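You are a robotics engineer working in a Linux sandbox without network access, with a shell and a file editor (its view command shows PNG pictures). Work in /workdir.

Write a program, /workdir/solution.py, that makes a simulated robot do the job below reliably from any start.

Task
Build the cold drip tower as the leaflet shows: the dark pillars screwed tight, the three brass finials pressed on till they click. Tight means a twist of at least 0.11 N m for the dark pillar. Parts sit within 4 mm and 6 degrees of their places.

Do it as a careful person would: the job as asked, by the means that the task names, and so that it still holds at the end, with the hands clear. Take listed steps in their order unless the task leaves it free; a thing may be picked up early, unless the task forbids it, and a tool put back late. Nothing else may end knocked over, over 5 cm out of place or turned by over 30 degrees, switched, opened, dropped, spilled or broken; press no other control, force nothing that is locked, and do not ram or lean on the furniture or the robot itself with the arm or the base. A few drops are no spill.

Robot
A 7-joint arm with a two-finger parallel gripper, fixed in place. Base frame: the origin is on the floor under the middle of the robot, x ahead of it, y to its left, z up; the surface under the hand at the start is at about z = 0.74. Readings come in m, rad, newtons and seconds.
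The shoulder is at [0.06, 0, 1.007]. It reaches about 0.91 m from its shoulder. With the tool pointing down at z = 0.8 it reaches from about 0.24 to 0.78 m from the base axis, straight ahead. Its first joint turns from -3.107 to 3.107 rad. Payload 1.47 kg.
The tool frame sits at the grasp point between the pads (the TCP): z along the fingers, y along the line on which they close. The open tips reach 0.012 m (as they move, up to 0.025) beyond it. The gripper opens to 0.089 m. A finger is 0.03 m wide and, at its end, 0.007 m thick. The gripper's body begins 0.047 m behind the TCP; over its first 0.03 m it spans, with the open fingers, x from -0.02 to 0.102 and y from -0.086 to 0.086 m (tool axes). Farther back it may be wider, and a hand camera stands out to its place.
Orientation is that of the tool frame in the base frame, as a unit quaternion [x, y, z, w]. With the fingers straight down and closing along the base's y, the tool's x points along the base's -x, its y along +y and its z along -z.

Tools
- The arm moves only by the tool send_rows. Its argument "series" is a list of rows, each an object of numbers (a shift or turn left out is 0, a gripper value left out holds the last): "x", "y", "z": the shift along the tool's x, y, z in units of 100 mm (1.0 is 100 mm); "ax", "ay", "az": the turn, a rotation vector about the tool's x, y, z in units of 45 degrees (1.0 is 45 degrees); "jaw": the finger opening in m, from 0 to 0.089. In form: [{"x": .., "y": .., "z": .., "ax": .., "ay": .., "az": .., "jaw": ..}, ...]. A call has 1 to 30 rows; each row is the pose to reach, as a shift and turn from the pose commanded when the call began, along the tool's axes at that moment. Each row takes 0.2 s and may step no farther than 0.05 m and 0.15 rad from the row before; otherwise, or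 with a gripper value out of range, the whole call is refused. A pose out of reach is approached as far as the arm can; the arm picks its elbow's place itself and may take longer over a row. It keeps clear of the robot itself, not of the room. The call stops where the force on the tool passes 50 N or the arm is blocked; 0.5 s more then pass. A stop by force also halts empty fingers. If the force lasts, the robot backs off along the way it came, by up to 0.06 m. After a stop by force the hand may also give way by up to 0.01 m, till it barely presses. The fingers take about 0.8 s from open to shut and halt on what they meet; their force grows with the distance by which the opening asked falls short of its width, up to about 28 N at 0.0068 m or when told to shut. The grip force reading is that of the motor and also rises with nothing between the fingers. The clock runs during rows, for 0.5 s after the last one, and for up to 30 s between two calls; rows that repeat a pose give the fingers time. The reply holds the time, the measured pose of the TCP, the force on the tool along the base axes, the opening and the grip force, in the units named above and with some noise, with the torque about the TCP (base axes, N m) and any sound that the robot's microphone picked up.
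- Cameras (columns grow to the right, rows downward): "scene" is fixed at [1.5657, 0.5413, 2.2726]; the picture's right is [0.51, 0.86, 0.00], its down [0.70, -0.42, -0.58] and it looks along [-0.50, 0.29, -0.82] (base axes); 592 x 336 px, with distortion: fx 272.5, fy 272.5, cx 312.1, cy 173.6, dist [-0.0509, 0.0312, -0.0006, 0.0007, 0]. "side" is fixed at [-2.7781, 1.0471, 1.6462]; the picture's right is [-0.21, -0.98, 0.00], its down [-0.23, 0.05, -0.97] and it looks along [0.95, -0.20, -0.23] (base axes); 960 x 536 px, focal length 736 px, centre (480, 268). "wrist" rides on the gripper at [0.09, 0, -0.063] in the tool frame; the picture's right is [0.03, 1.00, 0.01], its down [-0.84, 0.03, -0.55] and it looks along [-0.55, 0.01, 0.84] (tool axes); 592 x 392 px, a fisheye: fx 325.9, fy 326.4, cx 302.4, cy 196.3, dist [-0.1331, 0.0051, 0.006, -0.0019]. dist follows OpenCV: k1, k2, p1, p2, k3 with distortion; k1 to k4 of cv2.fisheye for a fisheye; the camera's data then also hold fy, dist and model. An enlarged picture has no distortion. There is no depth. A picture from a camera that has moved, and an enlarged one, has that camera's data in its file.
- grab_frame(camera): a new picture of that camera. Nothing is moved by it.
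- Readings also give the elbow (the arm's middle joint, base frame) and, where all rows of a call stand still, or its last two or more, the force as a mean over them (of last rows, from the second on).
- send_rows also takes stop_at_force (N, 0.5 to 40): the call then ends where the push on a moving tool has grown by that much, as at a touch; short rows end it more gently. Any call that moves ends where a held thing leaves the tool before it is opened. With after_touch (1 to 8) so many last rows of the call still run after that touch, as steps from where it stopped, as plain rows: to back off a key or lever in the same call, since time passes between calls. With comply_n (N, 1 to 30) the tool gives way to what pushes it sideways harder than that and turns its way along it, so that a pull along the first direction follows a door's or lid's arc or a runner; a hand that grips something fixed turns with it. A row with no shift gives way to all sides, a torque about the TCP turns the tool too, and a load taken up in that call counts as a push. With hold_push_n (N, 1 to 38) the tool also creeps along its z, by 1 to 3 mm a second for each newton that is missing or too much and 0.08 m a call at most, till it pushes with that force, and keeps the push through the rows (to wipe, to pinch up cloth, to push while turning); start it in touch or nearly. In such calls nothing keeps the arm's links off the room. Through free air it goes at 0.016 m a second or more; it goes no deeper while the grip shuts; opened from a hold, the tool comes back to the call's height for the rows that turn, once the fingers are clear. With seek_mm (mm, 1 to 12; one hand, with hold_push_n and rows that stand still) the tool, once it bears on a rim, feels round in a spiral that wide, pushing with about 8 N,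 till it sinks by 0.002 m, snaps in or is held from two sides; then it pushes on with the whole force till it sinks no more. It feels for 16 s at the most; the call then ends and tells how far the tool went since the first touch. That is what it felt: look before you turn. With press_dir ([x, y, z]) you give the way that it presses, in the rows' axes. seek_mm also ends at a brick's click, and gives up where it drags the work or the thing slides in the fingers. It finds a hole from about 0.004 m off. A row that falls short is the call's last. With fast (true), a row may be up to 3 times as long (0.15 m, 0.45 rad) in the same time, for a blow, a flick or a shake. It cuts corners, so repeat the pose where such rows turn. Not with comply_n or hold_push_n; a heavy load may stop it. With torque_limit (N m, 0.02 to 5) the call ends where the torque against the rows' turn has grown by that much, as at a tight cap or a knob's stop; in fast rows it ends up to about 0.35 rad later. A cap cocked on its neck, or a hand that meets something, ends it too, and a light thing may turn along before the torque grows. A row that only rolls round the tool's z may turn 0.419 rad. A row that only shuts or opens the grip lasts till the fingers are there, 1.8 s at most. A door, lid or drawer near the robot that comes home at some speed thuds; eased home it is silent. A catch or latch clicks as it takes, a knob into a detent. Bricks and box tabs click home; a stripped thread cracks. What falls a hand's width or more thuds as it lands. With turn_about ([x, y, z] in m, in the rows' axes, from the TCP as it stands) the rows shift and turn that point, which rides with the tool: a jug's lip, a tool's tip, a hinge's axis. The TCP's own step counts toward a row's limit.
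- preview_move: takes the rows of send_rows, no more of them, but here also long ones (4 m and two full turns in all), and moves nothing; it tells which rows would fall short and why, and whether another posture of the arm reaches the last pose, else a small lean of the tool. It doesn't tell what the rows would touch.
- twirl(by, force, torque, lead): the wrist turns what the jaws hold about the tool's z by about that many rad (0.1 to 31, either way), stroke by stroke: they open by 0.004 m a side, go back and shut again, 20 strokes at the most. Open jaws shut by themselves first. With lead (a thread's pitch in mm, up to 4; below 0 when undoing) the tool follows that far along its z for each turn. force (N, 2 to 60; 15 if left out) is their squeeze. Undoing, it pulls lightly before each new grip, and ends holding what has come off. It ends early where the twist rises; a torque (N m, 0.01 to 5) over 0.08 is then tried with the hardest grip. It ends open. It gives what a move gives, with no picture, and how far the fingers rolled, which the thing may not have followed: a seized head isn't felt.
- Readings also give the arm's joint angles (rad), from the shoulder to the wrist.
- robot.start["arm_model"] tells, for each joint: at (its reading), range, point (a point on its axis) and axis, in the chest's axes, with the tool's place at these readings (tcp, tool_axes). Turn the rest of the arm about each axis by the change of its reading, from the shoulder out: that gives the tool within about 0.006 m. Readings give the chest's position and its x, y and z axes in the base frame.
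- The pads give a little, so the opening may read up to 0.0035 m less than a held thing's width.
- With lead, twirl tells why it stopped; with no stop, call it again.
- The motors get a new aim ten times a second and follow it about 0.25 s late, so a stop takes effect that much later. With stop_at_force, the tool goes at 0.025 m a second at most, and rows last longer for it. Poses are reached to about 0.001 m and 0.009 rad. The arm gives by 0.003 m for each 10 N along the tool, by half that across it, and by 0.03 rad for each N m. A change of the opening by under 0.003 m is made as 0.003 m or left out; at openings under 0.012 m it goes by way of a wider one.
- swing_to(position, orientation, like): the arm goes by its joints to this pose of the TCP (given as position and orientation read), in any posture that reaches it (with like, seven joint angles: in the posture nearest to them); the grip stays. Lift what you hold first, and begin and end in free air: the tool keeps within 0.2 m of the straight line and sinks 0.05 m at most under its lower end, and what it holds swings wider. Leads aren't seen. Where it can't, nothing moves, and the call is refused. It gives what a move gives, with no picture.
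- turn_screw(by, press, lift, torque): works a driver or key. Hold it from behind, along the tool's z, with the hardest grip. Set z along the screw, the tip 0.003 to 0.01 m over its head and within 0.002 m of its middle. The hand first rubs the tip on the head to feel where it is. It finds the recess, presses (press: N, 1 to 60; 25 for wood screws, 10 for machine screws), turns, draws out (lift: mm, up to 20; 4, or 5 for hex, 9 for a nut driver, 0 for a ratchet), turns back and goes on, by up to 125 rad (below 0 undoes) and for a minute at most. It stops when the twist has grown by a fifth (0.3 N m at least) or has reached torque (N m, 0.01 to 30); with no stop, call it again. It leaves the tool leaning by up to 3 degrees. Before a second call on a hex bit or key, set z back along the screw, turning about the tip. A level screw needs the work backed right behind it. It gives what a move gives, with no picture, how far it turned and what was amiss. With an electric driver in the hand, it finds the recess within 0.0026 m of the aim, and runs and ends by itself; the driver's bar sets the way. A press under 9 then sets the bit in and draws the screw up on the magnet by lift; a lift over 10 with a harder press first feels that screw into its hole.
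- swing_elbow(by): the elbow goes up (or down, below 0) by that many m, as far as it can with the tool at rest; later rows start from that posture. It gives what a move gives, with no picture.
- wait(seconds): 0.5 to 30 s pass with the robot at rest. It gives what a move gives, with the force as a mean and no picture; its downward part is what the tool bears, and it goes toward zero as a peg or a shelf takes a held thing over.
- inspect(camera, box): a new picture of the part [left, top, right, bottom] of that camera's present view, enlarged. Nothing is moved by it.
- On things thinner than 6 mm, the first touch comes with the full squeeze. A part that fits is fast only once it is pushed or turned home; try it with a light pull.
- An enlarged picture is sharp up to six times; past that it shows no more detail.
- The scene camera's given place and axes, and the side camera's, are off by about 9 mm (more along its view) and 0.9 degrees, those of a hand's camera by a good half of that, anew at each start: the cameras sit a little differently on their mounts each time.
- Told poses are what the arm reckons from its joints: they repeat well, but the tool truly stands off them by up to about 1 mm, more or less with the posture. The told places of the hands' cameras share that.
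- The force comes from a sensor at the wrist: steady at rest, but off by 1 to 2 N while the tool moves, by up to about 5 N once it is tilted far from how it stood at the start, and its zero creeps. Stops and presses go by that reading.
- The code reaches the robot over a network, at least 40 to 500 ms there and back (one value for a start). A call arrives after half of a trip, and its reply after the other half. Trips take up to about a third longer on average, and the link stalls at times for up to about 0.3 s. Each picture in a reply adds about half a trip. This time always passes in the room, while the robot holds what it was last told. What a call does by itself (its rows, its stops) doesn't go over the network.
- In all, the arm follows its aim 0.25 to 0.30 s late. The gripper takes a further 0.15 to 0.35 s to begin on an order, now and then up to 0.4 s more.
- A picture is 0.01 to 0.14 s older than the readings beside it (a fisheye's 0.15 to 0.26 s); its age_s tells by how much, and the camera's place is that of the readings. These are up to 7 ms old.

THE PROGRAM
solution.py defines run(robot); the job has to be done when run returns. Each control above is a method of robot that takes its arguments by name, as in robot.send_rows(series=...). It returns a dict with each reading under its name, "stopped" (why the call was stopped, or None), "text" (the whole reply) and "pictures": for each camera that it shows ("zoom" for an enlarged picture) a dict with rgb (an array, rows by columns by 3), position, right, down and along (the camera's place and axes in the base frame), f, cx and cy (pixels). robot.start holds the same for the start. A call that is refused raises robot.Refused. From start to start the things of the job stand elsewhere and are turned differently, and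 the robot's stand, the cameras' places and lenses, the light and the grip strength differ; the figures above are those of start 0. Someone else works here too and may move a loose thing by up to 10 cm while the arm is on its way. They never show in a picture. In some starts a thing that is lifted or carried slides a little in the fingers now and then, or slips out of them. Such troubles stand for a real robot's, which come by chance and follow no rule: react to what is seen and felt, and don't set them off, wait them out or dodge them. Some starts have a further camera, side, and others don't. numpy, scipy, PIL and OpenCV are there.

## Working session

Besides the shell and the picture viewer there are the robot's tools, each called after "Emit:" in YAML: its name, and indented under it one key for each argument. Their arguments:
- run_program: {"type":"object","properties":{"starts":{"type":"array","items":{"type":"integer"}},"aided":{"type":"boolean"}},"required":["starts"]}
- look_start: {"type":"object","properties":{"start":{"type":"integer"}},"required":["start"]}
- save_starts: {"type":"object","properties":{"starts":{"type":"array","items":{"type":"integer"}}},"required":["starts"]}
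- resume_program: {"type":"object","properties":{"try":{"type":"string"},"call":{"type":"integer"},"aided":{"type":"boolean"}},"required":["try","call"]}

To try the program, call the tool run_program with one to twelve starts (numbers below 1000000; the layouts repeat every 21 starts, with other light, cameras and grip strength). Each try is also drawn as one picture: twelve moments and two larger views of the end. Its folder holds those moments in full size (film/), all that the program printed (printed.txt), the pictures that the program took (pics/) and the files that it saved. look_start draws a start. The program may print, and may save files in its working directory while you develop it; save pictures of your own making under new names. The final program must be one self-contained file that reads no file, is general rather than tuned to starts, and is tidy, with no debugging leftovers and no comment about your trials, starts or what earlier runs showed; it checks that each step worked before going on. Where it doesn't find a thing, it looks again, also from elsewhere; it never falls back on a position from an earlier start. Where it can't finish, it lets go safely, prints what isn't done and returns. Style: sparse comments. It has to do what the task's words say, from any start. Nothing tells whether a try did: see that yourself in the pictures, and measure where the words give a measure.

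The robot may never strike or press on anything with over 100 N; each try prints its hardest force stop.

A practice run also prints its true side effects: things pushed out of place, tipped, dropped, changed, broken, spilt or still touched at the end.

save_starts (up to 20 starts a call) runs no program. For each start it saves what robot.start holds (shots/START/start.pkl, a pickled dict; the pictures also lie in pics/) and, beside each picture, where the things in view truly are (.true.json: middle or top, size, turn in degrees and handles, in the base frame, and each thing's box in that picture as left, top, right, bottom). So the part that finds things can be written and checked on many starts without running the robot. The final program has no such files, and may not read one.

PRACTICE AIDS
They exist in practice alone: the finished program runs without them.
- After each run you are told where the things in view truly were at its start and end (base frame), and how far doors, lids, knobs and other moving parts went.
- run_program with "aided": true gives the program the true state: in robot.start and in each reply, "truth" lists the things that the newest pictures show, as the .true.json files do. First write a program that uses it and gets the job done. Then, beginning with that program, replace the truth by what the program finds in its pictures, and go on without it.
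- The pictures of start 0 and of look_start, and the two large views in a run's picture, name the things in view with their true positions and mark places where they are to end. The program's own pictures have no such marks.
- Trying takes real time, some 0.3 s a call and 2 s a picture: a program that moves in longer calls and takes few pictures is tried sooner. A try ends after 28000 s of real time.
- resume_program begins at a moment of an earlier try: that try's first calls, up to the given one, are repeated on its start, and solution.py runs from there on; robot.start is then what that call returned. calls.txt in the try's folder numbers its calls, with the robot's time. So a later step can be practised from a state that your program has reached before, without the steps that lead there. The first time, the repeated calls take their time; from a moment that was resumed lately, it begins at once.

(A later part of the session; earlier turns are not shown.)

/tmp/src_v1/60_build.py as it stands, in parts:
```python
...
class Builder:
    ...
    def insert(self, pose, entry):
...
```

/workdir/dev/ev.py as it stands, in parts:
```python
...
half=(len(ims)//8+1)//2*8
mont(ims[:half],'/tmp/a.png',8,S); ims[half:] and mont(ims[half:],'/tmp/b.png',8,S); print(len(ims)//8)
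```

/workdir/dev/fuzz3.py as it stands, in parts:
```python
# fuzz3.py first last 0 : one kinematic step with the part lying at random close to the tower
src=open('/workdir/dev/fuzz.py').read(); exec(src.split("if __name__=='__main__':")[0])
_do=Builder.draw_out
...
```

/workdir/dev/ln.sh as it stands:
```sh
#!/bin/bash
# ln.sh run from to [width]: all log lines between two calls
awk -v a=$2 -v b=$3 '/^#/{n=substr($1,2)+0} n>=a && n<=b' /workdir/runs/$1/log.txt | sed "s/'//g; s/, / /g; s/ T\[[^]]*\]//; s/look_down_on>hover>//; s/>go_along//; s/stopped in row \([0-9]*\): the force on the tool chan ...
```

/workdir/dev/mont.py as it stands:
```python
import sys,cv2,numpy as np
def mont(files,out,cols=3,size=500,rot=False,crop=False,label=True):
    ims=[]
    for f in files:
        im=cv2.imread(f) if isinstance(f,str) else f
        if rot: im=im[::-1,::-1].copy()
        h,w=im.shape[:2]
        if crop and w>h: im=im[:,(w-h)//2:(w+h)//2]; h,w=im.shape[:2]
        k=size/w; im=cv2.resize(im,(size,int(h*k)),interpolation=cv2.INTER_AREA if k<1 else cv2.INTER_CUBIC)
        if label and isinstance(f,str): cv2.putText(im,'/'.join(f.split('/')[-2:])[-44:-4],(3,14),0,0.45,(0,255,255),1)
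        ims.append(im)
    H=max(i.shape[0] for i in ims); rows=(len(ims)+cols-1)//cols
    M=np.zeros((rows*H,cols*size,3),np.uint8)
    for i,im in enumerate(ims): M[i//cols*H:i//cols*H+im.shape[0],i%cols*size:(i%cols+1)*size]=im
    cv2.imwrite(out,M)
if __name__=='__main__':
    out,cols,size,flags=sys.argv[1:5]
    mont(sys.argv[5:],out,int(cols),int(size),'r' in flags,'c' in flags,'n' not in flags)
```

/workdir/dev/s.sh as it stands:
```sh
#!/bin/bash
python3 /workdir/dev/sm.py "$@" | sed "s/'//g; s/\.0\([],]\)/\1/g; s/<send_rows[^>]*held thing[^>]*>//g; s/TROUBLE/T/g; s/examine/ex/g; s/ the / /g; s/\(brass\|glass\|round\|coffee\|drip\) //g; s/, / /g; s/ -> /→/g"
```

Emit:
run_program:
  starts: [139,140,141,142,146,152,153]

```text
start 139: the program ran to its end; ended at 1425 s after 616 calls; force stops 0; side effects: none; picture: runs/061_start139/film.png
truly, at the start (base frame, m): tower base middle [0.573, -0.08, 0.766], turned 99.0 degrees; glass carafe middle [0.35, 0.312, 0.797], turned -156.0 degrees; round shelf middle [0.386, 0.13, 0.765], turned -71.0 degrees; round shelf middle [0.586, 0.132, 0.765], turned -42.0 degrees; glass tube middle [0.334, -0.442, 0.793], turned -34.0 degrees; coffee basket middle [0.354, -0.217, 0.785], turned -115.0 degrees; pale pillar middle [0.692, -0.314, 0.85], turned -1.0 degrees; pale pillar middle [0.675, -0.372, 0.85], turned -161.0 degrees; pale pillar middle [0.646, -0.414, 0.85], turned 176.0 degrees; brass drip cup middle [0.601, -0.49, 0.8], turned -22.0 degrees; glass globe middle [0.466, -0.288, 0.803], turned 11.0 degrees; globe cover middle [0.544, 0.382, 0.765], turned -31.0 degrees; dark pillar middle [0.652, -0.277, 0.834], turned -147.0 degrees; dark pillar middle [0.628, -0.337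, 0.834], turned -154.0 degrees; dark pillar middle [0.603, -0.397, 0.834], turned 109.0 degrees; brass finial middle [0.65, 0.324, 0.757], turned 3.0 degrees
truly, at the end (base frame, m): tower base middle [0.572, -0.08, 0.766], turned 99.0 degrees; glass carafe middle [0.572, -0.08, 0.827], turned 164.0 degrees; round shelf middle [0.572, -0.08, 1.051], turned -141.0 degrees; round shelf middle [0.573, -0.08, 0.9], turned -21.0 degrees; glass tube middle [0.573, -0.081, 0.938], turned 15.0 degrees; coffee basket middle [0.572, -0.08, 0.957], turned -80.0 degrees; pale pillar middle [0.617, -0.135, 0.987], turned 9.0 degrees; pale pillar middle [0.502, -0.092, 0.987], turned -112.0 degrees; pale pillar middle [0.598, -0.014, 0.987], turned -174.0 degrees; brass drip cup middle [0.573, -0.08, 1.047], turned 8.0 degrees; glass globe middle [0.573, -0.081, 1.115], turned 37.0 degrees; globe cover middle [0.572, -0.08, 1.18], turned -80.0 degrees; dark pillar middle [0.598, -0.013, 0.843], turned -64.0 degrees; dark pillar middle [0.502, -0.091, 0.843], turned -134.0 degrees; dark pillar middle [0.617, -0.135, 0.843], turned 153.0 degrees; brass finial middle [0.597, -0.014, 1.07], turned 164.0 degrees
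The tower is built.

start 140: the program ran to its end; ended at 1541 s after 695 calls; force stops 0; side effects: none; picture: runs/061_start140/film.png
truly, at the start (base frame, m): tower base middle [0.506, -0.12, 0.756], turned 151.0 degrees; glass carafe middle [0.361, -0.036, 0.786], turned -90.0 degrees; round shelf middle [0.386, 0.146, 0.756], turned -45.0 degrees; round shelf middle [0.574, 0.108, 0.756], turned -56.0 degrees; glass tube middle [0.213, -0.409, 0.782], turned -7.0 degrees; coffee basket middle [0.683, -0.237, 0.774], turned -111.0 degrees; pale pillar middle [0.575, -0.328, 0.838], turned -156.0 degrees; pale pillar middle [0.542, -0.364, 0.838], turned 103.0 degrees; pale pillar middle [0.539, -0.413, 0.838], turned 162.0 degrees; brass drip cup middle [0.471, -0.494, 0.789], turned 85.0 degrees; glass globe middle [0.632, 0.388, 0.792], turned -155.0 degrees; globe cover middle [0.394, 0.327, 0.755], turned 129.0 degrees; dark pillar middle [0.527, -0.289, 0.822], turned 46.0 degrees; dark pillar middle [0.501, -0.347, 0.822], turned 126.0 degrees; dark pillar middle [0.476, -0.404, 0.822], turned -100.0 degrees; brass finial middle [0.54, 0.307, 0.747], turned -78.0 degrees
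truly, at the end (base frame, m): tower base middle [0.506, -0.119, 0.756], turned 152.0 degrees; glass carafe middle [0.504, -0.119, 0.815], turned -110.0 degrees; round shelf middle [0.505, -0.119, 0.886], turned -88.0 degrees; round shelf middle [0.505, -0.12, 1.033], turned -89.0 degrees; glass tube middle [0.504, -0.119, 0.923], turned 43.0 degrees; coffee basket middle [0.505, -0.12, 0.941], turned -102.0 degrees; pale pillar middle [0.472, -0.18, 0.97], turned -147.0 degrees; pale pillar middle [0.574, -0.118, 0.97], turned -157.0 degrees; pale pillar middle [0.47, -0.06, 0.97], turned -168.0 degrees; brass drip cup middle [0.506, -0.12, 1.029], turned 115.0 degrees; glass globe middle [0.505, -0.12, 1.095], turned 160.0 degrees; globe cover middle [0.505, -0.12, 1.158], turned 74.0 degrees; dark pillar middle [0.575, -0.117, 0.831], turned -94.0 degrees; dark pillar middle [0.469, -0.06, 0.831], turned -19.0 degrees; dark pillar middle [0.472, -0.18, 0.831], turned 83.0 degrees; brass finial middle [0.47, -0.06, 1.051], turned -174.0 degrees
The tower is built.

start 141: the program ran to its end; ended at 2811 s after 1620 calls; force stops 0; side effects: none; picture: runs/061_start141/film.png
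truly, at the start (base frame, m): tower base middle [0.423, 0.02, 0.763], turned -89.0 degrees; glass carafe middle [0.265, -0.04, 0.794], turned -40.0 degrees; round shelf middle [0.328, 0.217, 0.763], turned -61.0 degrees; round shelf middle [0.512, 0.272, 0.763], turned -38.0 degrees; glass tube middle [0.339, -0.233, 0.79], turned 39.0 degrees; coffee basket middle [0.356, -0.33, 0.782], turned -150.0 degrees; pale pillar middle [0.666, -0.128, 0.847], turned 100.0 degrees; pale pillar middle [0.654, -0.194, 0.847], turned -168.0 degrees; pale pillar middle [0.641, -0.247, 0.847], turned -137.0 degrees; brass drip cup middle [0.58, -0.341, 0.797], turned -106.0 degrees; glass globe middle [0.268, 0.398, 0.799], turned -79.0 degrees; globe cover middle [0.41, 0.431, 0.762], turned 151.0 degrees; dark pillar middle [0.611, -0.126, 0.831], turned -110.0 degrees; dark pillar middle [0.592, -0.188, 0.831], turned -36.0 degrees; dark pillar middle [0.574, -0.25, 0.831], turned -58.0 degrees; brass finial middle [0.566, 0.491, 0.754], turned -43.0 degrees
truly, at the end (base frame, m): tower base middle [0.422, 0.02, 0.763], turned -90.0 degrees; glass carafe middle [0.423, 0.021, 0.824], turned -10.0 degrees; round shelf middle [0.477, 0.125, 0.829], turned 169.0 degrees; round shelf middle [0.422, 0.019, 0.896], turned -90.0 degrees; glass tube middle [0.422, 0.018, 0.934], turned 80.0 degrees; coffee basket middle [0.42, 0.019, 0.953], turned -91.0 degrees; pale pillar middle [0.585, -0.13, 0.777], turned -169.0 degrees; pale pillar middle [0.387, -0.041, 0.982], turned -150.0 degrees; pale pillar middle [0.284, 0.064, 0.755], turned 171.0 degrees; brass drip cup middle [0.58, -0.341, 0.797], turned -106.0 degrees; glass globe middle [0.268, 0.398, 0.799], turned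 -79.0 degrees; globe cover middle [0.41, 0.431, 0.762], turned 151.0 degrees; dark pillar middle [0.493, 0.021, 0.839], turned -69.0 degrees; dark pillar middle [0.387, -0.041, 0.839], turned 22.0 degrees; dark pillar middle [0.386, 0.082, 0.839], turned 54.0 degrees; brass finial middle [0.571, 0.497, 0.754], turned 43.0 degrees
Stopped: no round shelf is to be seen. Not done: round shelf, brass finial, brass finial, brass finial, brass drip cup, glass globe, globe cover.

start 142: the program ran to its end; ended at 1394 s after 655 calls; force stops 0; side effects: none; picture: runs/061_start142/film.png
truly, at the start (base frame, m): tower base middle [0.362, -0.252, 0.759], turned -8.0 degrees; glass carafe middle [0.238, -0.53, 0.786], turned 55.0 degrees; round shelf middle [0.34, -0.03, 0.762], turned 118.0 degrees; round shelf middle [0.537, -0.036, 0.762], turned -49.0 degrees; glass tube middle [0.201, -0.421, 0.783], turned -30.0 degrees; coffee basket middle [0.528, -0.411, 0.776], turned -163.0 degrees; pale pillar middle [0.46, -0.509, 0.834], turned 17.0 degrees; pale pillar middle [0.465, -0.544, 0.834], turned -125.0 degrees; pale pillar middle [0.425, -0.609, 0.834], turned 130.0 degrees; brass drip cup middle [0.4, -0.666, 0.789], turned -66.0 degrees; glass globe middle [0.525, 0.127, 0.791], turned 175.0 degrees; globe cover middle [0.347, 0.194, 0.758], turned -2.0 degrees; dark pillar middle [0.419, -0.473, 0.819], turned 122.0 degrees; dark pillar middle [0.405, -0.529, 0.819], turned -127.0 degrees; dark pillar middle [0.391, -0.584, 0.819], turned 137.0 degrees; brass finial middle [0.568, -0.197, 0.751], turned 131.0 degrees
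truly, at the end (base frame, m): tower base middle [0.361, -0.25, 0.759], turned -8.0 degrees; glass carafe middle [0.361, -0.25, 0.813], turned 85.0 degrees; round shelf middle [0.361, -0.25, 0.877], turned 112.0 degrees; round shelf middle [0.361, -0.25, 1.012], turned -128.0 degrees; glass tube middle [0.361, -0.25, 0.911], turned 2.0 degrees; coffee basket middle [0.361, -0.251, 0.928], turned -172.0 degrees; pale pillar middle [0.37, -0.187, 0.954], turned 70.0 degrees; pale pillar middle [0.411, -0.289, 0.954], turned -115.0 degrees; pale pillar middle [0.303, -0.274, 0.954], turned 149.0 degrees; brass drip cup middle [0.361, -0.251, 1.008], turned -47.0 degrees; glass globe middle [0.361, -0.25, 1.069], turned 118.0 degrees; globe cover middle [0.361, -0.25, 1.126], turned -70.0 degrees; dark pillar middle [0.37, -0.188, 0.827], turned 125.0 degrees; dark pillar middle [0.411, -0.289, 0.827], turned 174.0 degrees; dark pillar middle [0.303, -0.274, 0.827], turned 90.0 degrees; brass finial middle [0.411, -0.289, 1.028], turned 84.0 degrees
The tower is built.

start 146: the program ran to its end; ended at 1378 s after 643 calls; force stops 0; side effects: none; picture: runs/061_start146/film.png
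truly, at the start (base frame, m): tower base middle [0.441, 0.316, 0.748], turned 25.0 degrees; glass carafe middle [0.412, 0.06, 0.775], turned -60.0 degrees; round shelf middle [0.174, 0.398, 0.751], turned 169.0 degrees; round shelf middle [0.319, 0.526, 0.751], turned -3.0 degrees; glass tube middle [0.004, 0.596, 0.772], turned -13.0 degrees; coffee basket middle [0.524, -0.067, 0.765], turned -51.0 degrees; pale pillar middle [0.593, 0.19, 0.822], turned -16.0 degrees; pale pillar middle [0.624, 0.148, 0.822], turned -77.0 degrees; pale pillar middle [0.694, 0.083, 0.822], turned 91.0 degrees; brass drip cup middle [0.723, 0.022, 0.778], turned -118.0 degrees; glass globe middle [0.304, 0.182, 0.78], turned 47.0 degrees; globe cover middle [0.26, 0.632, 0.747], turned -51.0 degrees; dark pillar middle [0.558, 0.121, 0.808], turned 67.0 degrees; dark pillar middle [0.602, 0.085, 0.808], turned -149.0 degrees; dark pillar middle [0.646, 0.049, 0.808], turned 43.0 degrees; brass finial middle [0.526, 0.466, 0.74], turned -32.0 degrees
truly, at the end (base frame, m): tower base middle [0.44, 0.316, 0.748], turned 25.0 degrees; glass carafe middle [0.439, 0.315, 0.802], turned -20.0 degrees; round shelf middle [0.44, 0.316, 0.866], turned 145.0 degrees; round shelf middle [0.44, 0.315, 1.0], turned -95.0 degrees; glass tube middle [0.44, 0.316, 0.9], turned -72.0 degrees; coffee basket middle [0.439, 0.316, 0.917], turned -2.0 degrees; pale pillar middle [0.414, 0.373, 0.943], turned 54.0 degrees; pale pillar middle [0.403, 0.264, 0.943], turned -48.0 degrees; pale pillar middle [0.503, 0.309, 0.943], turned 111.0 degrees; brass drip cup middle [0.441, 0.316, 0.996], turned -88.0 degrees; glass globe middle [0.441, 0.316, 1.056], turned 78.0 degrees; globe cover middle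 [0.44, 0.316, 1.114], turned -81.0 degrees; dark pillar middle [0.503, 0.31, 0.816], turned 173.0 degrees; dark pillar middle [0.404, 0.264, 0.816], turned -54.0 degrees; dark pillar middle [0.414, 0.373, 0.816], turned 166.0 degrees; brass finial middle [0.503, 0.309, 1.016], turned -126.0 degrees
The tower is built.

start 152: the program ran to its end; ended at 1185 s after 608 calls; force stops 0; side effects: none; picture: runs/061_start152/film.png
truly, at the start (base frame, m): tower base middle [0.441, 0.398, 0.754], turned -36.0 degrees; glass carafe middle [0.081, 0.667, 0.782], turned 51.0 degrees; round shelf middle [0.169, 0.45, 0.757], turned -130.0 degrees; round shelf middle [0.298, 0.607, 0.757], turned 1.0 degrees; glass tube middle [0.49, 0.009, 0.778], turned 147.0 degrees; coffee basket middle [0.358, 0.225, 0.771], turned 121.0 degrees; pale pillar middle [0.543, 0.19, 0.829], turned -169.0 degrees; pale pillar middle [0.573, 0.168, 0.829], turned -137.0 degrees; pale pillar middle [0.653, 0.112, 0.829], turned 64.0 degrees; brass drip cup middle [0.695, 0.077, 0.785], turned 117.0 degrees; glass globe middle [0.64, 0.453, 0.787], turned 54.0 degrees; globe cover middle [-0.03, 0.697, 0.753], turned -144.0 degrees; dark pillar middle [0.507, 0.125, 0.815], turned 52.0 degrees; dark pillar middle [0.56, 0.103, 0.815], turned -51.0 degrees; dark pillar middle [0.613, 0.08, 0.815], turned -96.0 degrees; brass finial middle [-0.007, 0.525, 0.746], turned 154.0 degrees
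truly, at the end (base frame, m): tower base middle [0.44, 0.397, 0.754], turned -36.0 degrees; glass carafe middle [0.44, 0.397, 0.809], turned 11.0 degrees; round shelf middle [0.441, 0.397, 0.873], turned -157.0 degrees; round shelf middle [0.441, 0.397, 1.007], turned -37.0 degrees; glass tube middle [0.441, 0.397, 0.907], turned -163.0 degrees; coffee basket middle [0.441, 0.397, 0.924], turned 149.0 degrees; pale pillar middle [0.378, 0.405, 0.95], turned -89.0 degrees; pale pillar middle [0.466, 0.339, 0.95], turned -117.0 degrees; pale pillar middle [0.478, 0.448, 0.95], turned 104.0 degrees; brass drip cup middle [0.44, 0.397, 1.003], turned 156.0 degrees; glass globe middle [0.44, 0.398, 1.064], turned 62.0 degrees; globe cover middle [0.44, 0.397, 1.121], turned 161.0 degrees; dark pillar middle [0.466, 0.339, 0.823], turned -113.0 degrees; dark pillar middle [0.377, 0.404, 0.823], turned 135.0 degrees; dark pillar middle [0.478, 0.448, 0.823], turned 102.0 degrees; brass finial middle [0.377, 0.405, 1.024], turned -137.0 degrees
The tower is built.

start 153: the program ran to its end; ended at 1394 s after 733 calls; force stops 0; side effects: none; picture: runs/061_start153/film.png
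truly, at the start (base frame, m): tower base middle [0.361, 0.442, 0.762], turned -8.0 degrees; glass carafe middle [0.535, 0.06, 0.788], turned -112.0 degrees; round shelf middle [0.054, 0.451, 0.765], turned 84.0 degrees; round shelf middle [0.198, 0.595, 0.764], turned 9.0 degrees; glass tube middle [0.152, 0.303, 0.785], turned -23.0 degrees; coffee basket middle [0.43, 0.163, 0.778], turned -35.0 degrees; pale pillar middle [0.578, 0.368, 0.834], turned -121.0 degrees; pale pillar middle [0.618, 0.324, 0.834], turned 134.0 degrees; pale pillar middle [0.657, 0.272, 0.834], turned -6.0 degrees; brass drip cup middle [0.674, 0.215, 0.791], turned -77.0 degrees; glass globe middle [-0.151, 0.582, 0.793], turned -27.0 degrees; globe cover middle [-0.025, 0.76, 0.761], turned 102.0 degrees; dark pillar middle [0.542, 0.348, 0.82], turned -10.0 degrees; dark pillar middle [0.575, 0.303, 0.82], turned -125.0 degrees; dark pillar middle [0.608, 0.258, 0.82], turned 177.0 degrees; brass finial middle [0.074, 0.721, 0.754], turned 92.0 degrees
truly, at the end (base frame, m): tower base middle [0.36, 0.442, 0.762], turned -8.0 degrees; glass carafe middle [0.361, 0.442, 0.814], turned -68.0 degrees; round shelf middle [0.361, 0.442, 0.876], turned 112.0 degrees; round shelf middle [0.361, 0.442, 1.006], turned -8.0 degrees; glass tube middle [0.361, 0.442, 0.909], turned -33.0 degrees; coffee basket middle [0.361, 0.442, 0.925], turned -9.0 degrees; pale pillar middle [0.303, 0.419, 0.951], turned -81.0 degrees; pale pillar middle [0.409, 0.404, 0.951], turned 154.0 degrees; pale pillar middle [0.37, 0.502, 0.951], turned 53.0 degrees; brass drip cup middle [0.361, 0.442, 1.002], turned -47.0 degrees; glass globe middle [0.361, 0.442, 1.061], turned -77.0 degrees; globe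 cover middle [0.361, 0.442, 1.117], turned 55.0 degrees; dark pillar middle [0.304, 0.419, 0.828], turned -136.0 degrees; dark pillar middle [0.369, 0.502, 0.828], turned 74.0 degrees; dark pillar middle [0.408, 0.404, 0.828], turned 39.0 degrees; brass finial middle [0.37, 0.502, 1.022], turned -155.0 degrees
The tower is built.
```

```bash
cd /workdir && dev/s.sh 061 | sed 's/|[123]dar [0-9.]* tw[0-9.]*! //g' | cut -c1-1250; grep "^STEP" runs/061_start141/log.txt | tail -2
```

```text
061_start139 s1.079 cNone cNone stock s1.0784 |4car -0.3 |5she -1.0 |6tub -0.1 |7bas -0.1 |8pal -0.2 |9pal -0.4 |10pal -0.2 |11she -0.5 |12fin 3.8 snap@20 |13fin 3.4 snap@28 |14fin 3.8 snap@28 |15cup 0.5 |16glo -0.1 |17cov <grasp 590 cover lean 0.30 pitch 0.30 w 21> h600:0.86/2.8 4.5 0.9 <END 615> 

061_start140 s1.0473 cNone cNone stock s1.0481 |1dar 0.1 <T 137 finial had to be laid anew> 3.7 tw15.8! |3dar 9.7 3.1 tw15.4! |4car -0.1 |5she 0.2 |6tub 0.2 |7bas 0.3 |8pal 0.7 |9pal 1.5 |10pal 0.9 |11she 1.0 |12fin cNone <ex 465 finial (0 [370,-349,747] 85)→(0 [335,-383,746] 85)> h476:1.0/2.9 4.3 snap@28 |13fin 2.8 snap@28 |14fin -0.3 <T 555 finial had to be laid anew> <ex 578 finial (0 [509,267,747] 85)→(0 [509,265,746] 85)> 2.9 snap@20 |15cup 1.2 |16glo 1.0 |17cov 1.8 <END 694> 

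061_start141 s1.0743 cNone cNone stock s1.0748 |4car h211:0.79/16.7 -0.6 |5she -0.1 |6tub 4.7 4.7 |7bas 0.2 |8pal 0.2 |9pal thud stopped in row 12: fo@#345 0.5 |10pal 0.3 |11she m383pal:F0.27/0.0 m385pal:T0.99/3.2 0.6 m410she:F0.23/0.0 m413she:F0.32/0.0 m416she:F0.34/0.0 m419she:F0.3/0.0 <T 419 shelf is not in its place> m426she:F0.2/0.0 m429pal:F0.07/0.0 m431pal:F0.2/0.0 m433pal:F0.15/0.0 cNone <ex 448 shelf (0 [421,19,1046] 0)→(0.87 [445,22,1036] 19)> <grasp 448 shelf lean 0.33 pitch 0.00 w 72> 21.4 20.5 -4.4 -6.5 <T 464 shelf does not go into its place> thud thud@#465 m474she:T0.52/0.2 7.4 -1.1 thud@#481 m488she:F0.27/0.0 m491she:F0.31/0.0 m494she:F0.27/0.0 m497she:F0.31/0.0 <T 497 shelf is not in its place> m509pal:F0.17/0.0 m511pal:F0.26/0.0 m513pal:F0.26/0.0 cNone <ex 528 shelf (0 [422,19,1046] 0)→None [(0.18 [442,-3,1057] 29)]> <T 528 there is no shelf where one seemed to be> <ex 564 shelf (0 [422,19,1042] 0)→None [(0.19 [452,0,1066] 23)]> <ex 576 shelf (0.4 [499,271,794] 49)→None [(0.19 [504,324,819] 16)]> <send_rows 588  [0.4,-0.2,0.5] out of reach approached as far as arm can: row 14 (row 14: arm would me> <T 588 hand was held up: arm falls short> <ex 597 shelf (0.39 [240,-47,786] 31)→None [(0.18 [234,-11,789] 36)]> <ex 

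061_start142 s0.9602 cNone stock s0.9598 |1dar 0.2 <T 129 finial had to be laid anew> 4.3 tw19.2 tw0.2! |2dar 3.4 tw18.5 tw1.1! |3dar 4.5 tw18.3 tw1.1! |4car 0.4 |5she 0.4 |6tub 0.3 |7bas 0.3 |8pal c.66 -0.2 |9pal 0.2 |10pal -0.2 |11she 0.4 |12fin 1.8 snap@28 |13fin 1.5 snap@12 |14fin <send_rows 533  [1.2,1,-0.5] out of reach approached as far as arm can: row 3 (row 3: arm would meet> <T 533 hand was held up: arm falls short> 1.1 snap@20 |15cup 0.6 |16glo 0.2 |17cov 0.8 <END 654> 

061_start146 s0.9539 cNone cNone stock s0.9535 |1dar -0.1 <T 142 finial had to be laid anew> 3.7 tw17.1! |4car 0.1 |5she 0.5 |6tub 0.4 |7bas 0.5 |8pal 0.8 |9pal 0.4 |10pal 0.4 |11she 0.9 |12fin 3.6 snap@28 |13fin 2.8 snap@28 |14fin <grasp 531 finial lean 0.30 pitch 1.80 w 18> 2.7 snap@20 |15cup 0.6 |16glo 0.5 |17cov 1.2 <END 642> 

061_start152 s0.9596 cNone cNone stock s0.9599 |4car -0.4 |5she -0.8 |6tub -0.4 |7bas -0.8 |8pal -0.3 |9pal -0.5 |10pal -0.4 |11she -0.6 |12fin 0.6 snap@28 |13fin 0.7 snap@20 |14fin <grasp 487 finial lean 0.30 pitch 1.80 w 18> 0.8 snap@28 |15cup -0.5 |16glo -0.7 |17cov -0.6 <END 607> 

061_start153 s0.926 cNone cNone stock s0.9254 |4car <T 214 fingers did not close on carafe> <ex 237 carafe (0.97 [536,60,790] 0)→(0.88 [553,117,790] 0)> -0.7 |5she -0.8 |6tub -0.4 |7bas -0.3 |8pal -0.2 |9pal -0.1 |10pal -0.2 |11she -0.3 |12fin 0.0 <T 470 finial had to be laid anew> <ex 493 finial (0 [23,589,756] 85)→(0 [24,587,754] 85)> 9.0 9.7 9.7 1.7 snap@20 |13fin <grasp 545 finial lean 0.30 pitch 1.20 w 18> 1.0 snap@28 |14fin 0.3 <T 598 finial had to be laid anew> <ex 621 finial (0 [23,589,756] 85)→(0 [24,587,754] 85)> 0.3 snap@20 |15cup -0.1 |16glo 0.2 |17cov <grasp 708 cover lean 0.30 pitch 0.30 w 18> -0.1 <END 732> 

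STEP 10 pale pillar after call 352 cpu 101
STEP 11 round shelf after call 380 cpu 103
```

```bash
cd /workdir && dev/ln.sh 061_start141 326 388 200 | grep -v "settle\|rest 1"; python3 - <<'EOF'
import sys,glob,cv2
sys.path.insert(0,'/workdir/dev')
from mont import mont
fs=[f for f in sorted(glob.glob('/workdir/runs/061_start141/v0*.jpg')) if 324<=int(f.split('/')[-1][1:5])<=413]
ims=[]
for f in fs:
    im=cv2.imread(f); h,w=im.shape[:2]; s=max(h,w)
    im=cv2.resize(cv2.copyMakeBorder(im,0,s-h,0,s-w,0),(260,260),interpolation=cv2.INTER_AREA); cv2.putText(im,f.split('/')[-1],(3,14),0,0.5,(0,255,255),1); ims.append(im)
mont(ims,'/tmp/a.png',5,260)
EOF
```

```text
#326 720s seen_seated>travel>spread 2  p[492.1,20.6,1131.8] F[-0.3,-0.4,-0.2] w88.8 q[0.1,-0.1,-0.0,1.7,-0.0,1.6,0.1] 
  measure 328 pale True 0.97 [492.6,20.4,900.7] moved [-0.1,-0.0,0.0] axis [-0.0,-0.0] spin 39.8
STEP 9 pale pillar after call 328 cpu 98
#329 724s fetch>locate>travel>swing swing_to  p[641.1,-245.5,996.5] F[-0.3,-0.4,0.2] w88.8 q[-0.4,0.6,-0.0,1.2,0.0,1.4,0.8] 
  confirm 331 pale (0.95 [640.4,-247.0,845.9] moved [-0.5,-0.4,0.0] axis [-0.0,0.0,1.0])
#332 728s fetch>pick>grasp>hover>travel>spread 2  p[640.6,-246.7,996.3] F[-0.4,-0.3,0.3] w38.3 q[-0.4,0.6,-0.0,1.2,0.0,1.4,0.8] 
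#333 729s fetch>pick>grasp>hover>travel>swing swing_to  p[640.6,-246.7,996.3] F[-0.2,-0.4,0.2] w38.3 q[-0.4,0.6,-0.0,1.2,0.0,1.4,0.8] 
#335 736s fetch>pick>grasp>feel 16 {4} p[640.5,-247.4,900.9] F[-0.4,-0.1,0.4] w38.3 q[-0.4,0.6,-0.0,1.4,0.0,1.2,0.8] 
#336 737s fetch>pick>grasp>grip 2  p[640.5,-247.4,901.0] F[-0.4,-0.1,0.5] w22.4 q[-0.4,0.6,-0.0,1.4,0.0,1.2,0.8] 
#337 739s fetch>pick>feel 8 {8} p[640.5,-246.8,931.2] F[-0.4,-0.2,-0.6] w22.4 q[-0.4,0.6,-0.0,1.3,0.0,1.2,0.8] 
#338 746s put>bring>hover>travel 23  p[532.4,119.4,926.6] F[-0.4,-0.2,-0.6] w22.4 q[0.0,0.1,0.3,2.0,-0.0,1.0,0.8] 
#339 750s put>bring>hover>travel 19  p[385.3,80.8,1090.0] F[0.0,-0.2,-0.6] w22.4 q[0.1,-0.5,0.1,2.1,0.1,1.5,-0.2] 
  held 341 pale 0.94 foot moved [0.6,-0.1,-0.2] turned [0.003,0.006,0.0]
  measure 343 shelf True 0.85 [421.1,20.0,889.9] moved [-0.4,0.1,0.0] axis [0.0,0.0] spin 0.2
#345 759s put>lower>feel 14 {4} p[385.7,81.2,1036.6] F[0.0,-0.3,0.5] w22.4 q[0.1,-0.5,0.2,2.3,0.1,1.3,-0.2] heard: thud touch12
  send_rows 345  [0.0,-0.3,0.5] heard: thud touch12
  lowered 345 True [0.2,-0.5,0.5] F [0.0,-0.3,0.5]
#346 760s secure>release>grip 2  p[385.7,81.2,1036.6] F[-0.1,-0.2,0.4] w34.3 q[0.1,-0.5,0.2,2.3,0.1,1.3,-0.2] 
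#347 762s secure>release 4  p[385.0,81.5,1056.8] F[-0.4,-0.2,0.0] w34.3 q[0.1,-0.5,0.2,2.2,0.1,1.4,-0.2] 
#348 763s secure>seen_seated>travel 2  p[385.1,81.4,1107.5] F[-0.5,-0.1,0.0] w34.3 q[0.1,-0.5,0.1,2.1,0.1,1.5,-0.2] 
#349 764s >seen_seated>travel>swing swing_to  p[384.9,81.3,1132.1] F[-0.3,-0.1,0.2] w34.3 q[0.2,-0.4,0.0,2.0,-0.0,1.6,-0.1] 
#350 766s seen_seated>travel>spread 2  p[385.0,81.4,1132.1] F[-0.3,-0.2,0.2] w88.4 q[0.2,-0.4,0.0,2.0,-0.0,1.6,-0.1] 
  measure 352 pale True 0.98 [385.8,80.9,900.7] moved [0.3,0.0,0.0] axis [-0.0,-0.0] spin 89.8
STEP 10 pale pillar after call 352 cpu 101
#353 769s fetch>locate>travel>swing swing_to  p[549.6,-15.9,1100.7] F[-0.2,-0.2,0.2] w88.4 q[0.1,0.1,-0.1,1.6,0.0,1.5,-0.0] 
#354 771s fetch>locate>travel>swing swing_to  p[654.6,-193.3,997.6] F[-0.3,0.1,0.4] w88.4 q[-0.3,0.6,0.0,1.2,0.0,1.4,0.0] 
  confirm 356 pale (0.94 [654.2,-194.4,845.9] moved [-0.6,-0.5,0.0] axis [-0.0,0.0,1.0])
#357 775s fetch>pick>grasp>hover>travel>spread 2  p[654.8,-194.2,996.4] F[-0.1,0.1,0.3] w38.0 q[-0.3,0.6,-0.0,1.2,0.0,1.4,0.0] 
#358 776s fetch>pick>grasp>hover>travel>swing swing_to  p[653.8,-194.8,996.6] F[-0.1,0.0,0.4] w38.0 q[-0.3,0.6,-0.0,1.2,0.0,1.4,0.0] 
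#360 782s fetch>pick>grasp>feel 16 {4} p[654.2,-194.5,901.2] F[-0.2,0.0,0.5] w38.0 q[-0.3,0.6,-0.0,1.4,0.0,1.1,0.0] 
#361 784s fetch>pick>grasp>grip 2  p[654.2,-194.5,901.4] F[-0.2,-0.1,0.4] w22.4 q[-0.3,0.6,-0.0,1.4,0.0,1.1,0.0] 
#362 786s fetch>pick>feel 7 {8} p[654.1,-194.4,930.4] F[-0.1,-0.1,-1.1] w22.4 q[-0.3,0.6,-0.0,1.4,0.0,1.2,0.0] 
#363 790s put>bring>hover>travel 15  p[416.2,-104.8,958.6] F[0.0,-0.3,-1.0] w22.4 q[-0.3,-0.3,-0.0,2.4,-0.0,1.1,0.1] 
#364 794s put>bring>hover>travel 15  p[385.9,-42.2,1090.6] F[-0.1,-0.0,-0.8] w22.4 q[-0.2,-0.5,0.1,2.2,0.0,1.5,0.0] 
  held 366 pale 0.97 foot moved [0.1,0.2,0.7] turned [-0.001,0.003,-0.0]
  measure 368 shelf True 0.87 [422.2,19.2,889.9] moved [1.1,-0.8,0.0] axis [0.0,0.0] spin -1.6
#373 805s put>lower>feel 14 {4} p[385.0,-41.3,1037.3] F[0.3,-0.2,0.6] w22.4 q[-0.2,-0.5,0.1,2.3,0.0,1.3,0.0] touch12
  lowered 373 True [-0.3,-0.1,0.3] F [0.3,-0.2,0.6]
#374 806s secure>release>grip 2  p[383.9,-40.5,1037.0] F[0.1,-0.2,0.4] w34.3 q[-0.2,-0.5,0.1,2.3,0.0,1.3,0.0] 
#375 808s secure>release 4  p[384.3,-40.6,1057.5] F[-0.2,0.0,0.0] w34.3 q[-0.2,-0.5,0.1,2.3,0.0,1.4,0.0] 
#376 809s secure>seen_seated>travel 2  p[384.0,-40.6,1129.6] F[-0.2,0.1,0.1] w34.3 q[-0.2,-0.5,0.0,2.0,0.0,1.6,0.0] 
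#377 810s >seen_seated>travel>swing swing_to  p[384.4,-40.4,1131.9] F[0.1,-0.2,0.2] w34.3 q[-0.1,-0.5,-0.0,2.0,-0.0,1.6,0.1] 
#378 812s seen_seated>travel>spread 2  p[384.4,-40.5,1131.8] F[0.1,-0.1,0.2] w88.4 q[-0.1,-0.5,-0.0,2.0,-0.0,1.6,0.1] 
  measure 380 pale True 0.98 [386.7,-41.4,900.7] moved [1.3,0.1,0.0] axis [-0.0,-0.0] spin 10.1
STEP 11 round shelf after call 380 cpu 103
#381 815s fetch>check_studs>go>travel>swing swing_to  p[432.7,17.4,1200.0] F[0.0,-0.3,0.3] w88.4 q[0.1,-0.3,-0.0,1.6,-0.0,1.8,-1.0] 
  measure 383 pale False 0.27 [493.3,17.1,900.7] moved [0.0,0.0,0.0] axis [-0.0,-0.0] spin 37.6
  measure 385 pale True 0.99 [385.7,81.1,900.7] moved [-3.2,-0.1,0.0] axis [-0.002,-0.001] spin 88.0
  measure 387 pale True 0.89 [386.4,-41.5,900.7] moved [-0.3,-0.0,0.0] axis [-0.001,-0.003] spin 10.1
#388 821s fetch>locate>travel>swing swing_to  p[328.7,164.8,1098.7] F[-0.2,-0.1,0.2] w88.4 q[0.5,-0.5,0.0,2.2,0.0,1.5,0.5] 
```

View /tmp/a.png

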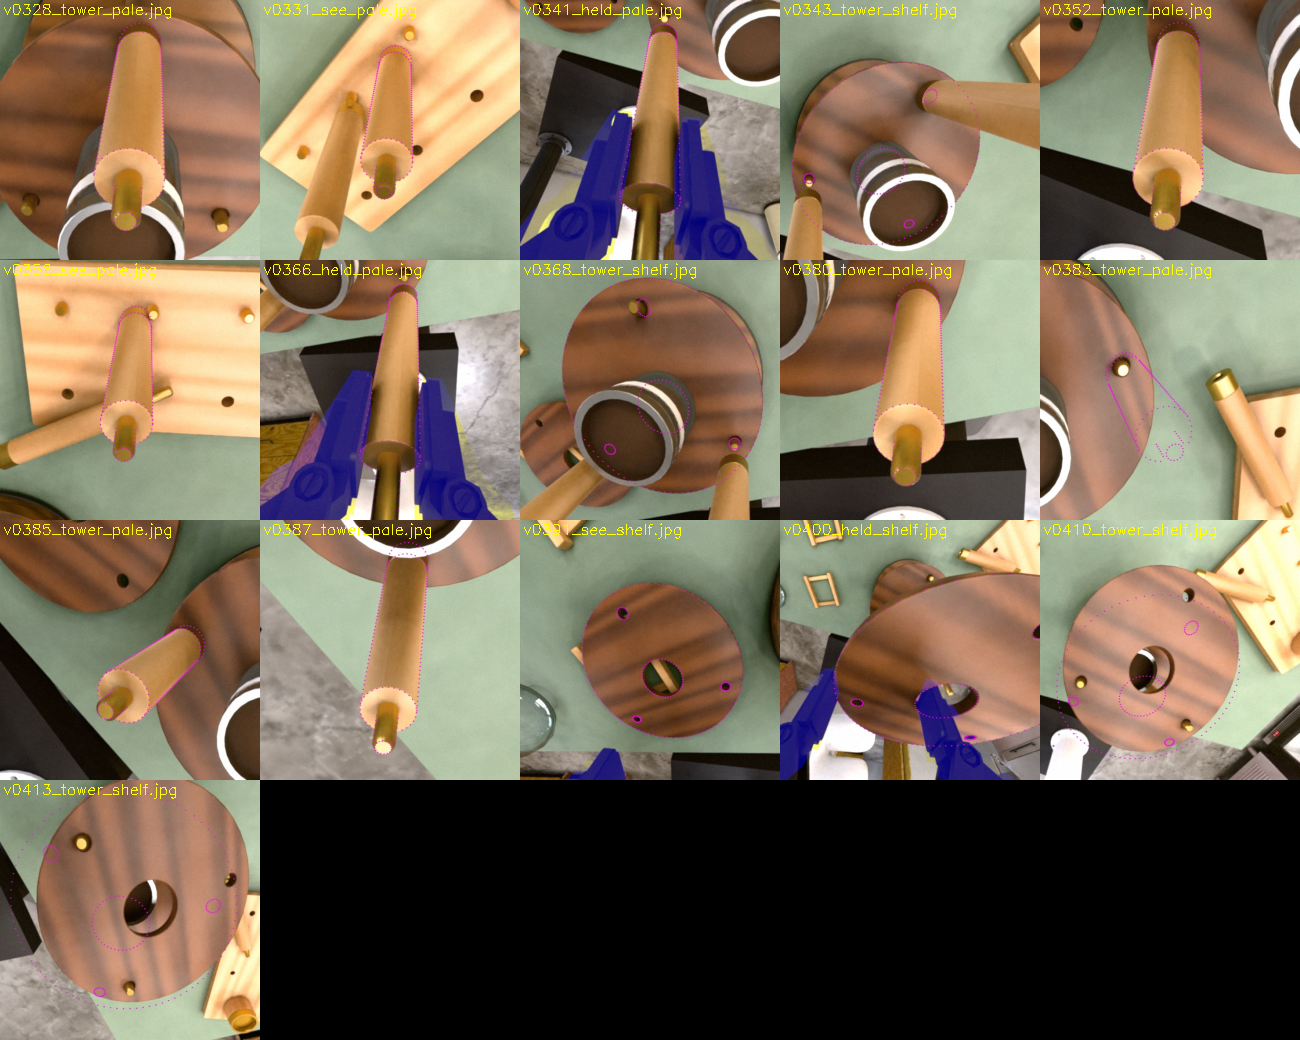

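```bash
cd /workdir && wc -l src/*.py && cat src/30_arm.py
```

```text
   123 src/10_geometry.py
   171 src/15_parts.py
   337 src/20_view.py
   112 src/30_arm.py
   280 src/40_hand.py
   407 src/50_eye.py
   541 src/60_build.py
  1971 total
# ---------------------------------------------------------------- the arm

OPEN = 0.089
# Balls about the wrist: back along the forearm, along the elbow's axis, along the wrist's, to the tool's, along that; radius.
LINKS = MM * np.array([(0, 0, 0, 0, 0, 52), (0, 0, -65, 0, 0, 50), (60, 0, -75, 0, 0, 42), (115, 0, -55, 0, 0, 42),
                       (160, 0, -5, 0, 0, 50), (215, 0, 0, 0, 0, 50), (280, 0, 0, 0, 0, 58), (290, -70, 0, 0, 0, 65),
                       (0, 0, 15, 0, 0, 52), (0, 0, 15, 76, -10, 52), (0, 0, 0, 76, 0, 52), (0, 0, 0, 76, 50, 50)])
MAST = [post([-0.115, 0.185, 0], 1.5, 0.025), post([-0.08, 0.185, 1.46], 0.15, 0.1)]   # the robot's own, with its head


class Arm:
    """Kinematics of the arm, used to try motions before they are made."""

    def __init__(self, start):
        model, chest = start["arm_model"], np.array(start["chest position"])
        self.at = np.array(model["at"])
        self.low, self.high = np.array(model["range"]).T
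        self.points = np.array(model["point"] + [model["tcp"]]) + chest
        self.axes = unit(np.array(model["axis"]))
        self.tool = Rotation.from_matrix(np.array(model["tool_axes"]).T).as_matrix()
        self.skew = np.array([np.cross(np.eye(3), axis) for axis in self.axes])
        self.shoulder = self.points[0]

    def forward(self, joints):
        """Joint points with the TCP last, joint axes, and the tool's axes."""
        change = (joints - self.at)[:, None, None]
        turns = np.eye(3) + np.sin(change) * self.skew + (1 - np.cos(change)) * self.skew @ self.skew
        frames = np.array(list(itertools.accumulate(turns, np.matmul)))
        links = np.einsum("nij,nj->ni", frames, np.diff(self.points, axis=0))
        points = np.cumsum(np.vstack([self.shoulder, links]), 0)
        return points, np.einsum("nij,nj->ni", frames, self.axes), frames[-1] @ self.tool

    def pose(self, joints):
        points, _, axes = self.forward(joints)
        return points[-1], axes

    def azimuth(self, point):
        return bearing(point - self.shoulder)

    def reach(self, point):
        return norm((point - self.shoulder)[..., :2])

    def place(self, azimuth, reach, height):
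        return at_height(self.shoulder + reach * heading(azimuth), height)

    def attitude(self, pose):
        """The tool's roll and its leans outwards and sideways, as seen from the shoulder."""
        axes = turn(-self.azimuth(pose[0]) * UP) @ pose[1]
        lean = turn_onto(-UP, axes[:, 2])
        sideways, inward, _ = turn_of(lean)
        return bearing(lean.T @ axes[:, 0]), -inward, sideways

    def solve(self, pose, seed=None, elbow=0.0):
        """The joints for the pose, onward from the seed or else with the elbow turned this far aside; or None."""
        roll, outward, sideways = self.attitude(pose)
        guess = [self.azimuth(pose[0]) - 0.6 * elbow, 0.2, elbow, 1.7, sideways, 1.3 - 0.5 * outward, -roll]
        joints, free = np.array(guess if seed is None else seed), (np.arange(7) != 2) | (seed is not None)
        for _ in range(25):
            points, pivots, tool = self.forward(joints)
            error = np.r_[pose[0] - points[-1], 0.3 * turn_of(pose[1] @ tool.T)]
            if norm(error) < 0.3 * MM:
                return joints
            jacobian = np.c_[np.cross(pivots, points[-1] - points[:7]), 0.3 * pivots][free]
            step = np.linalg.solve(jacobian @ jacobian.T + 1e-4 * np.eye(free.sum()), jacobian @ error)
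            joints[free] += step / max(1, 2 * np.abs(step).max())
        return None

    def comfortable(self, joints):
        """Whether every joint has room to spare, with the elbow and the wrist not stretched."""
        return np.all((joints > self.low + 0.12) & (joints < self.high - 0.12)) and joints[3] > 0.65 and joints[5] > 0.15

    def swing(self, start, end, step):
        """Postures from start to end, between which the hand moves by about this step."""
        shares = np.linspace(0, 1, 9)
        poses = [self.pose(start + share * (end - start)) for share in shares]
        pace = max(max(norm(a[0] - b[0]), 0.2 * norm(turn_of(a[1].T @ b[1]))) for a, b in zip(poses, poses[1:]))
        return np.linspace(start, end, int(pace / shares[1] / step) + 2)[1:]

    def balls(self, joints):
        """The forearm and the wrist, which bulge sideways along the axes of their joints."""
        points, axes, _ = self.forward(joints)
        frame = np.array([-axes[4], axes[3], axes[5], np.cross(axes[6], axes[5]), axes[6]])
        return np.c_[points[5] + LINKS[:, :5] @ frame, LINKS[:, 5]]


def fingertip(opening):
    """How far the tips reach beyond the TCP at this opening."""
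    return np.sqrt(0.055 ** 2 - (opening / 2 - 0.009) ** 2) - 0.030


def finger_corners(opening):
    sections = [(x, y, -back) for back, thick in ((0, 8), (42, 17)) for x in (-15.5, 15.5) for y in (0, thick)]
    return np.array(sections) * MM + [0, opening / 2, fingertip(opening)]


def finger_balls(opening):
    half, tip = opening / 2 / MM, fingertip(opening) / MM
    finger = [(x, half + 3.5, tip - back, 4) for x in (-12, 0, 12) for back in (4, 12)]
    finger += [(x, half + size, tip - back, size) for x in (-9, 9) for back, size in ((22, 6), (33, 8))]
    finger += [(0, half + 14, tip - 47, 15), (0, half + 25, tip - 62, 16), (0, half / 2 + 35, tip / 2 - 76, 18)]
    return np.array(finger) * MM


def hand_balls(opening):
    """The gripper with its camera as balls (x, y, z, radius) in the tool frame."""
    body = np.array([(0, 0, -67, 20), (0, 22, -105, 40), (0, -22, -105, 40), (0, 0, -145, 44), (0, 0, -195, 46),
                     (0, 0, -247, 50), (95, 0, -75, 30), (68, 0, -110, 14), (45, 0, -135, 14),
                     (-50, 12, -112, 22), (-50, -12, -112, 22), (-50, 0, -135, 22)]) * MM
    finger = finger_balls(min(opening, OPEN))
    return np.vstack([finger, finger * [1, -1, 1, 1], body])
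```

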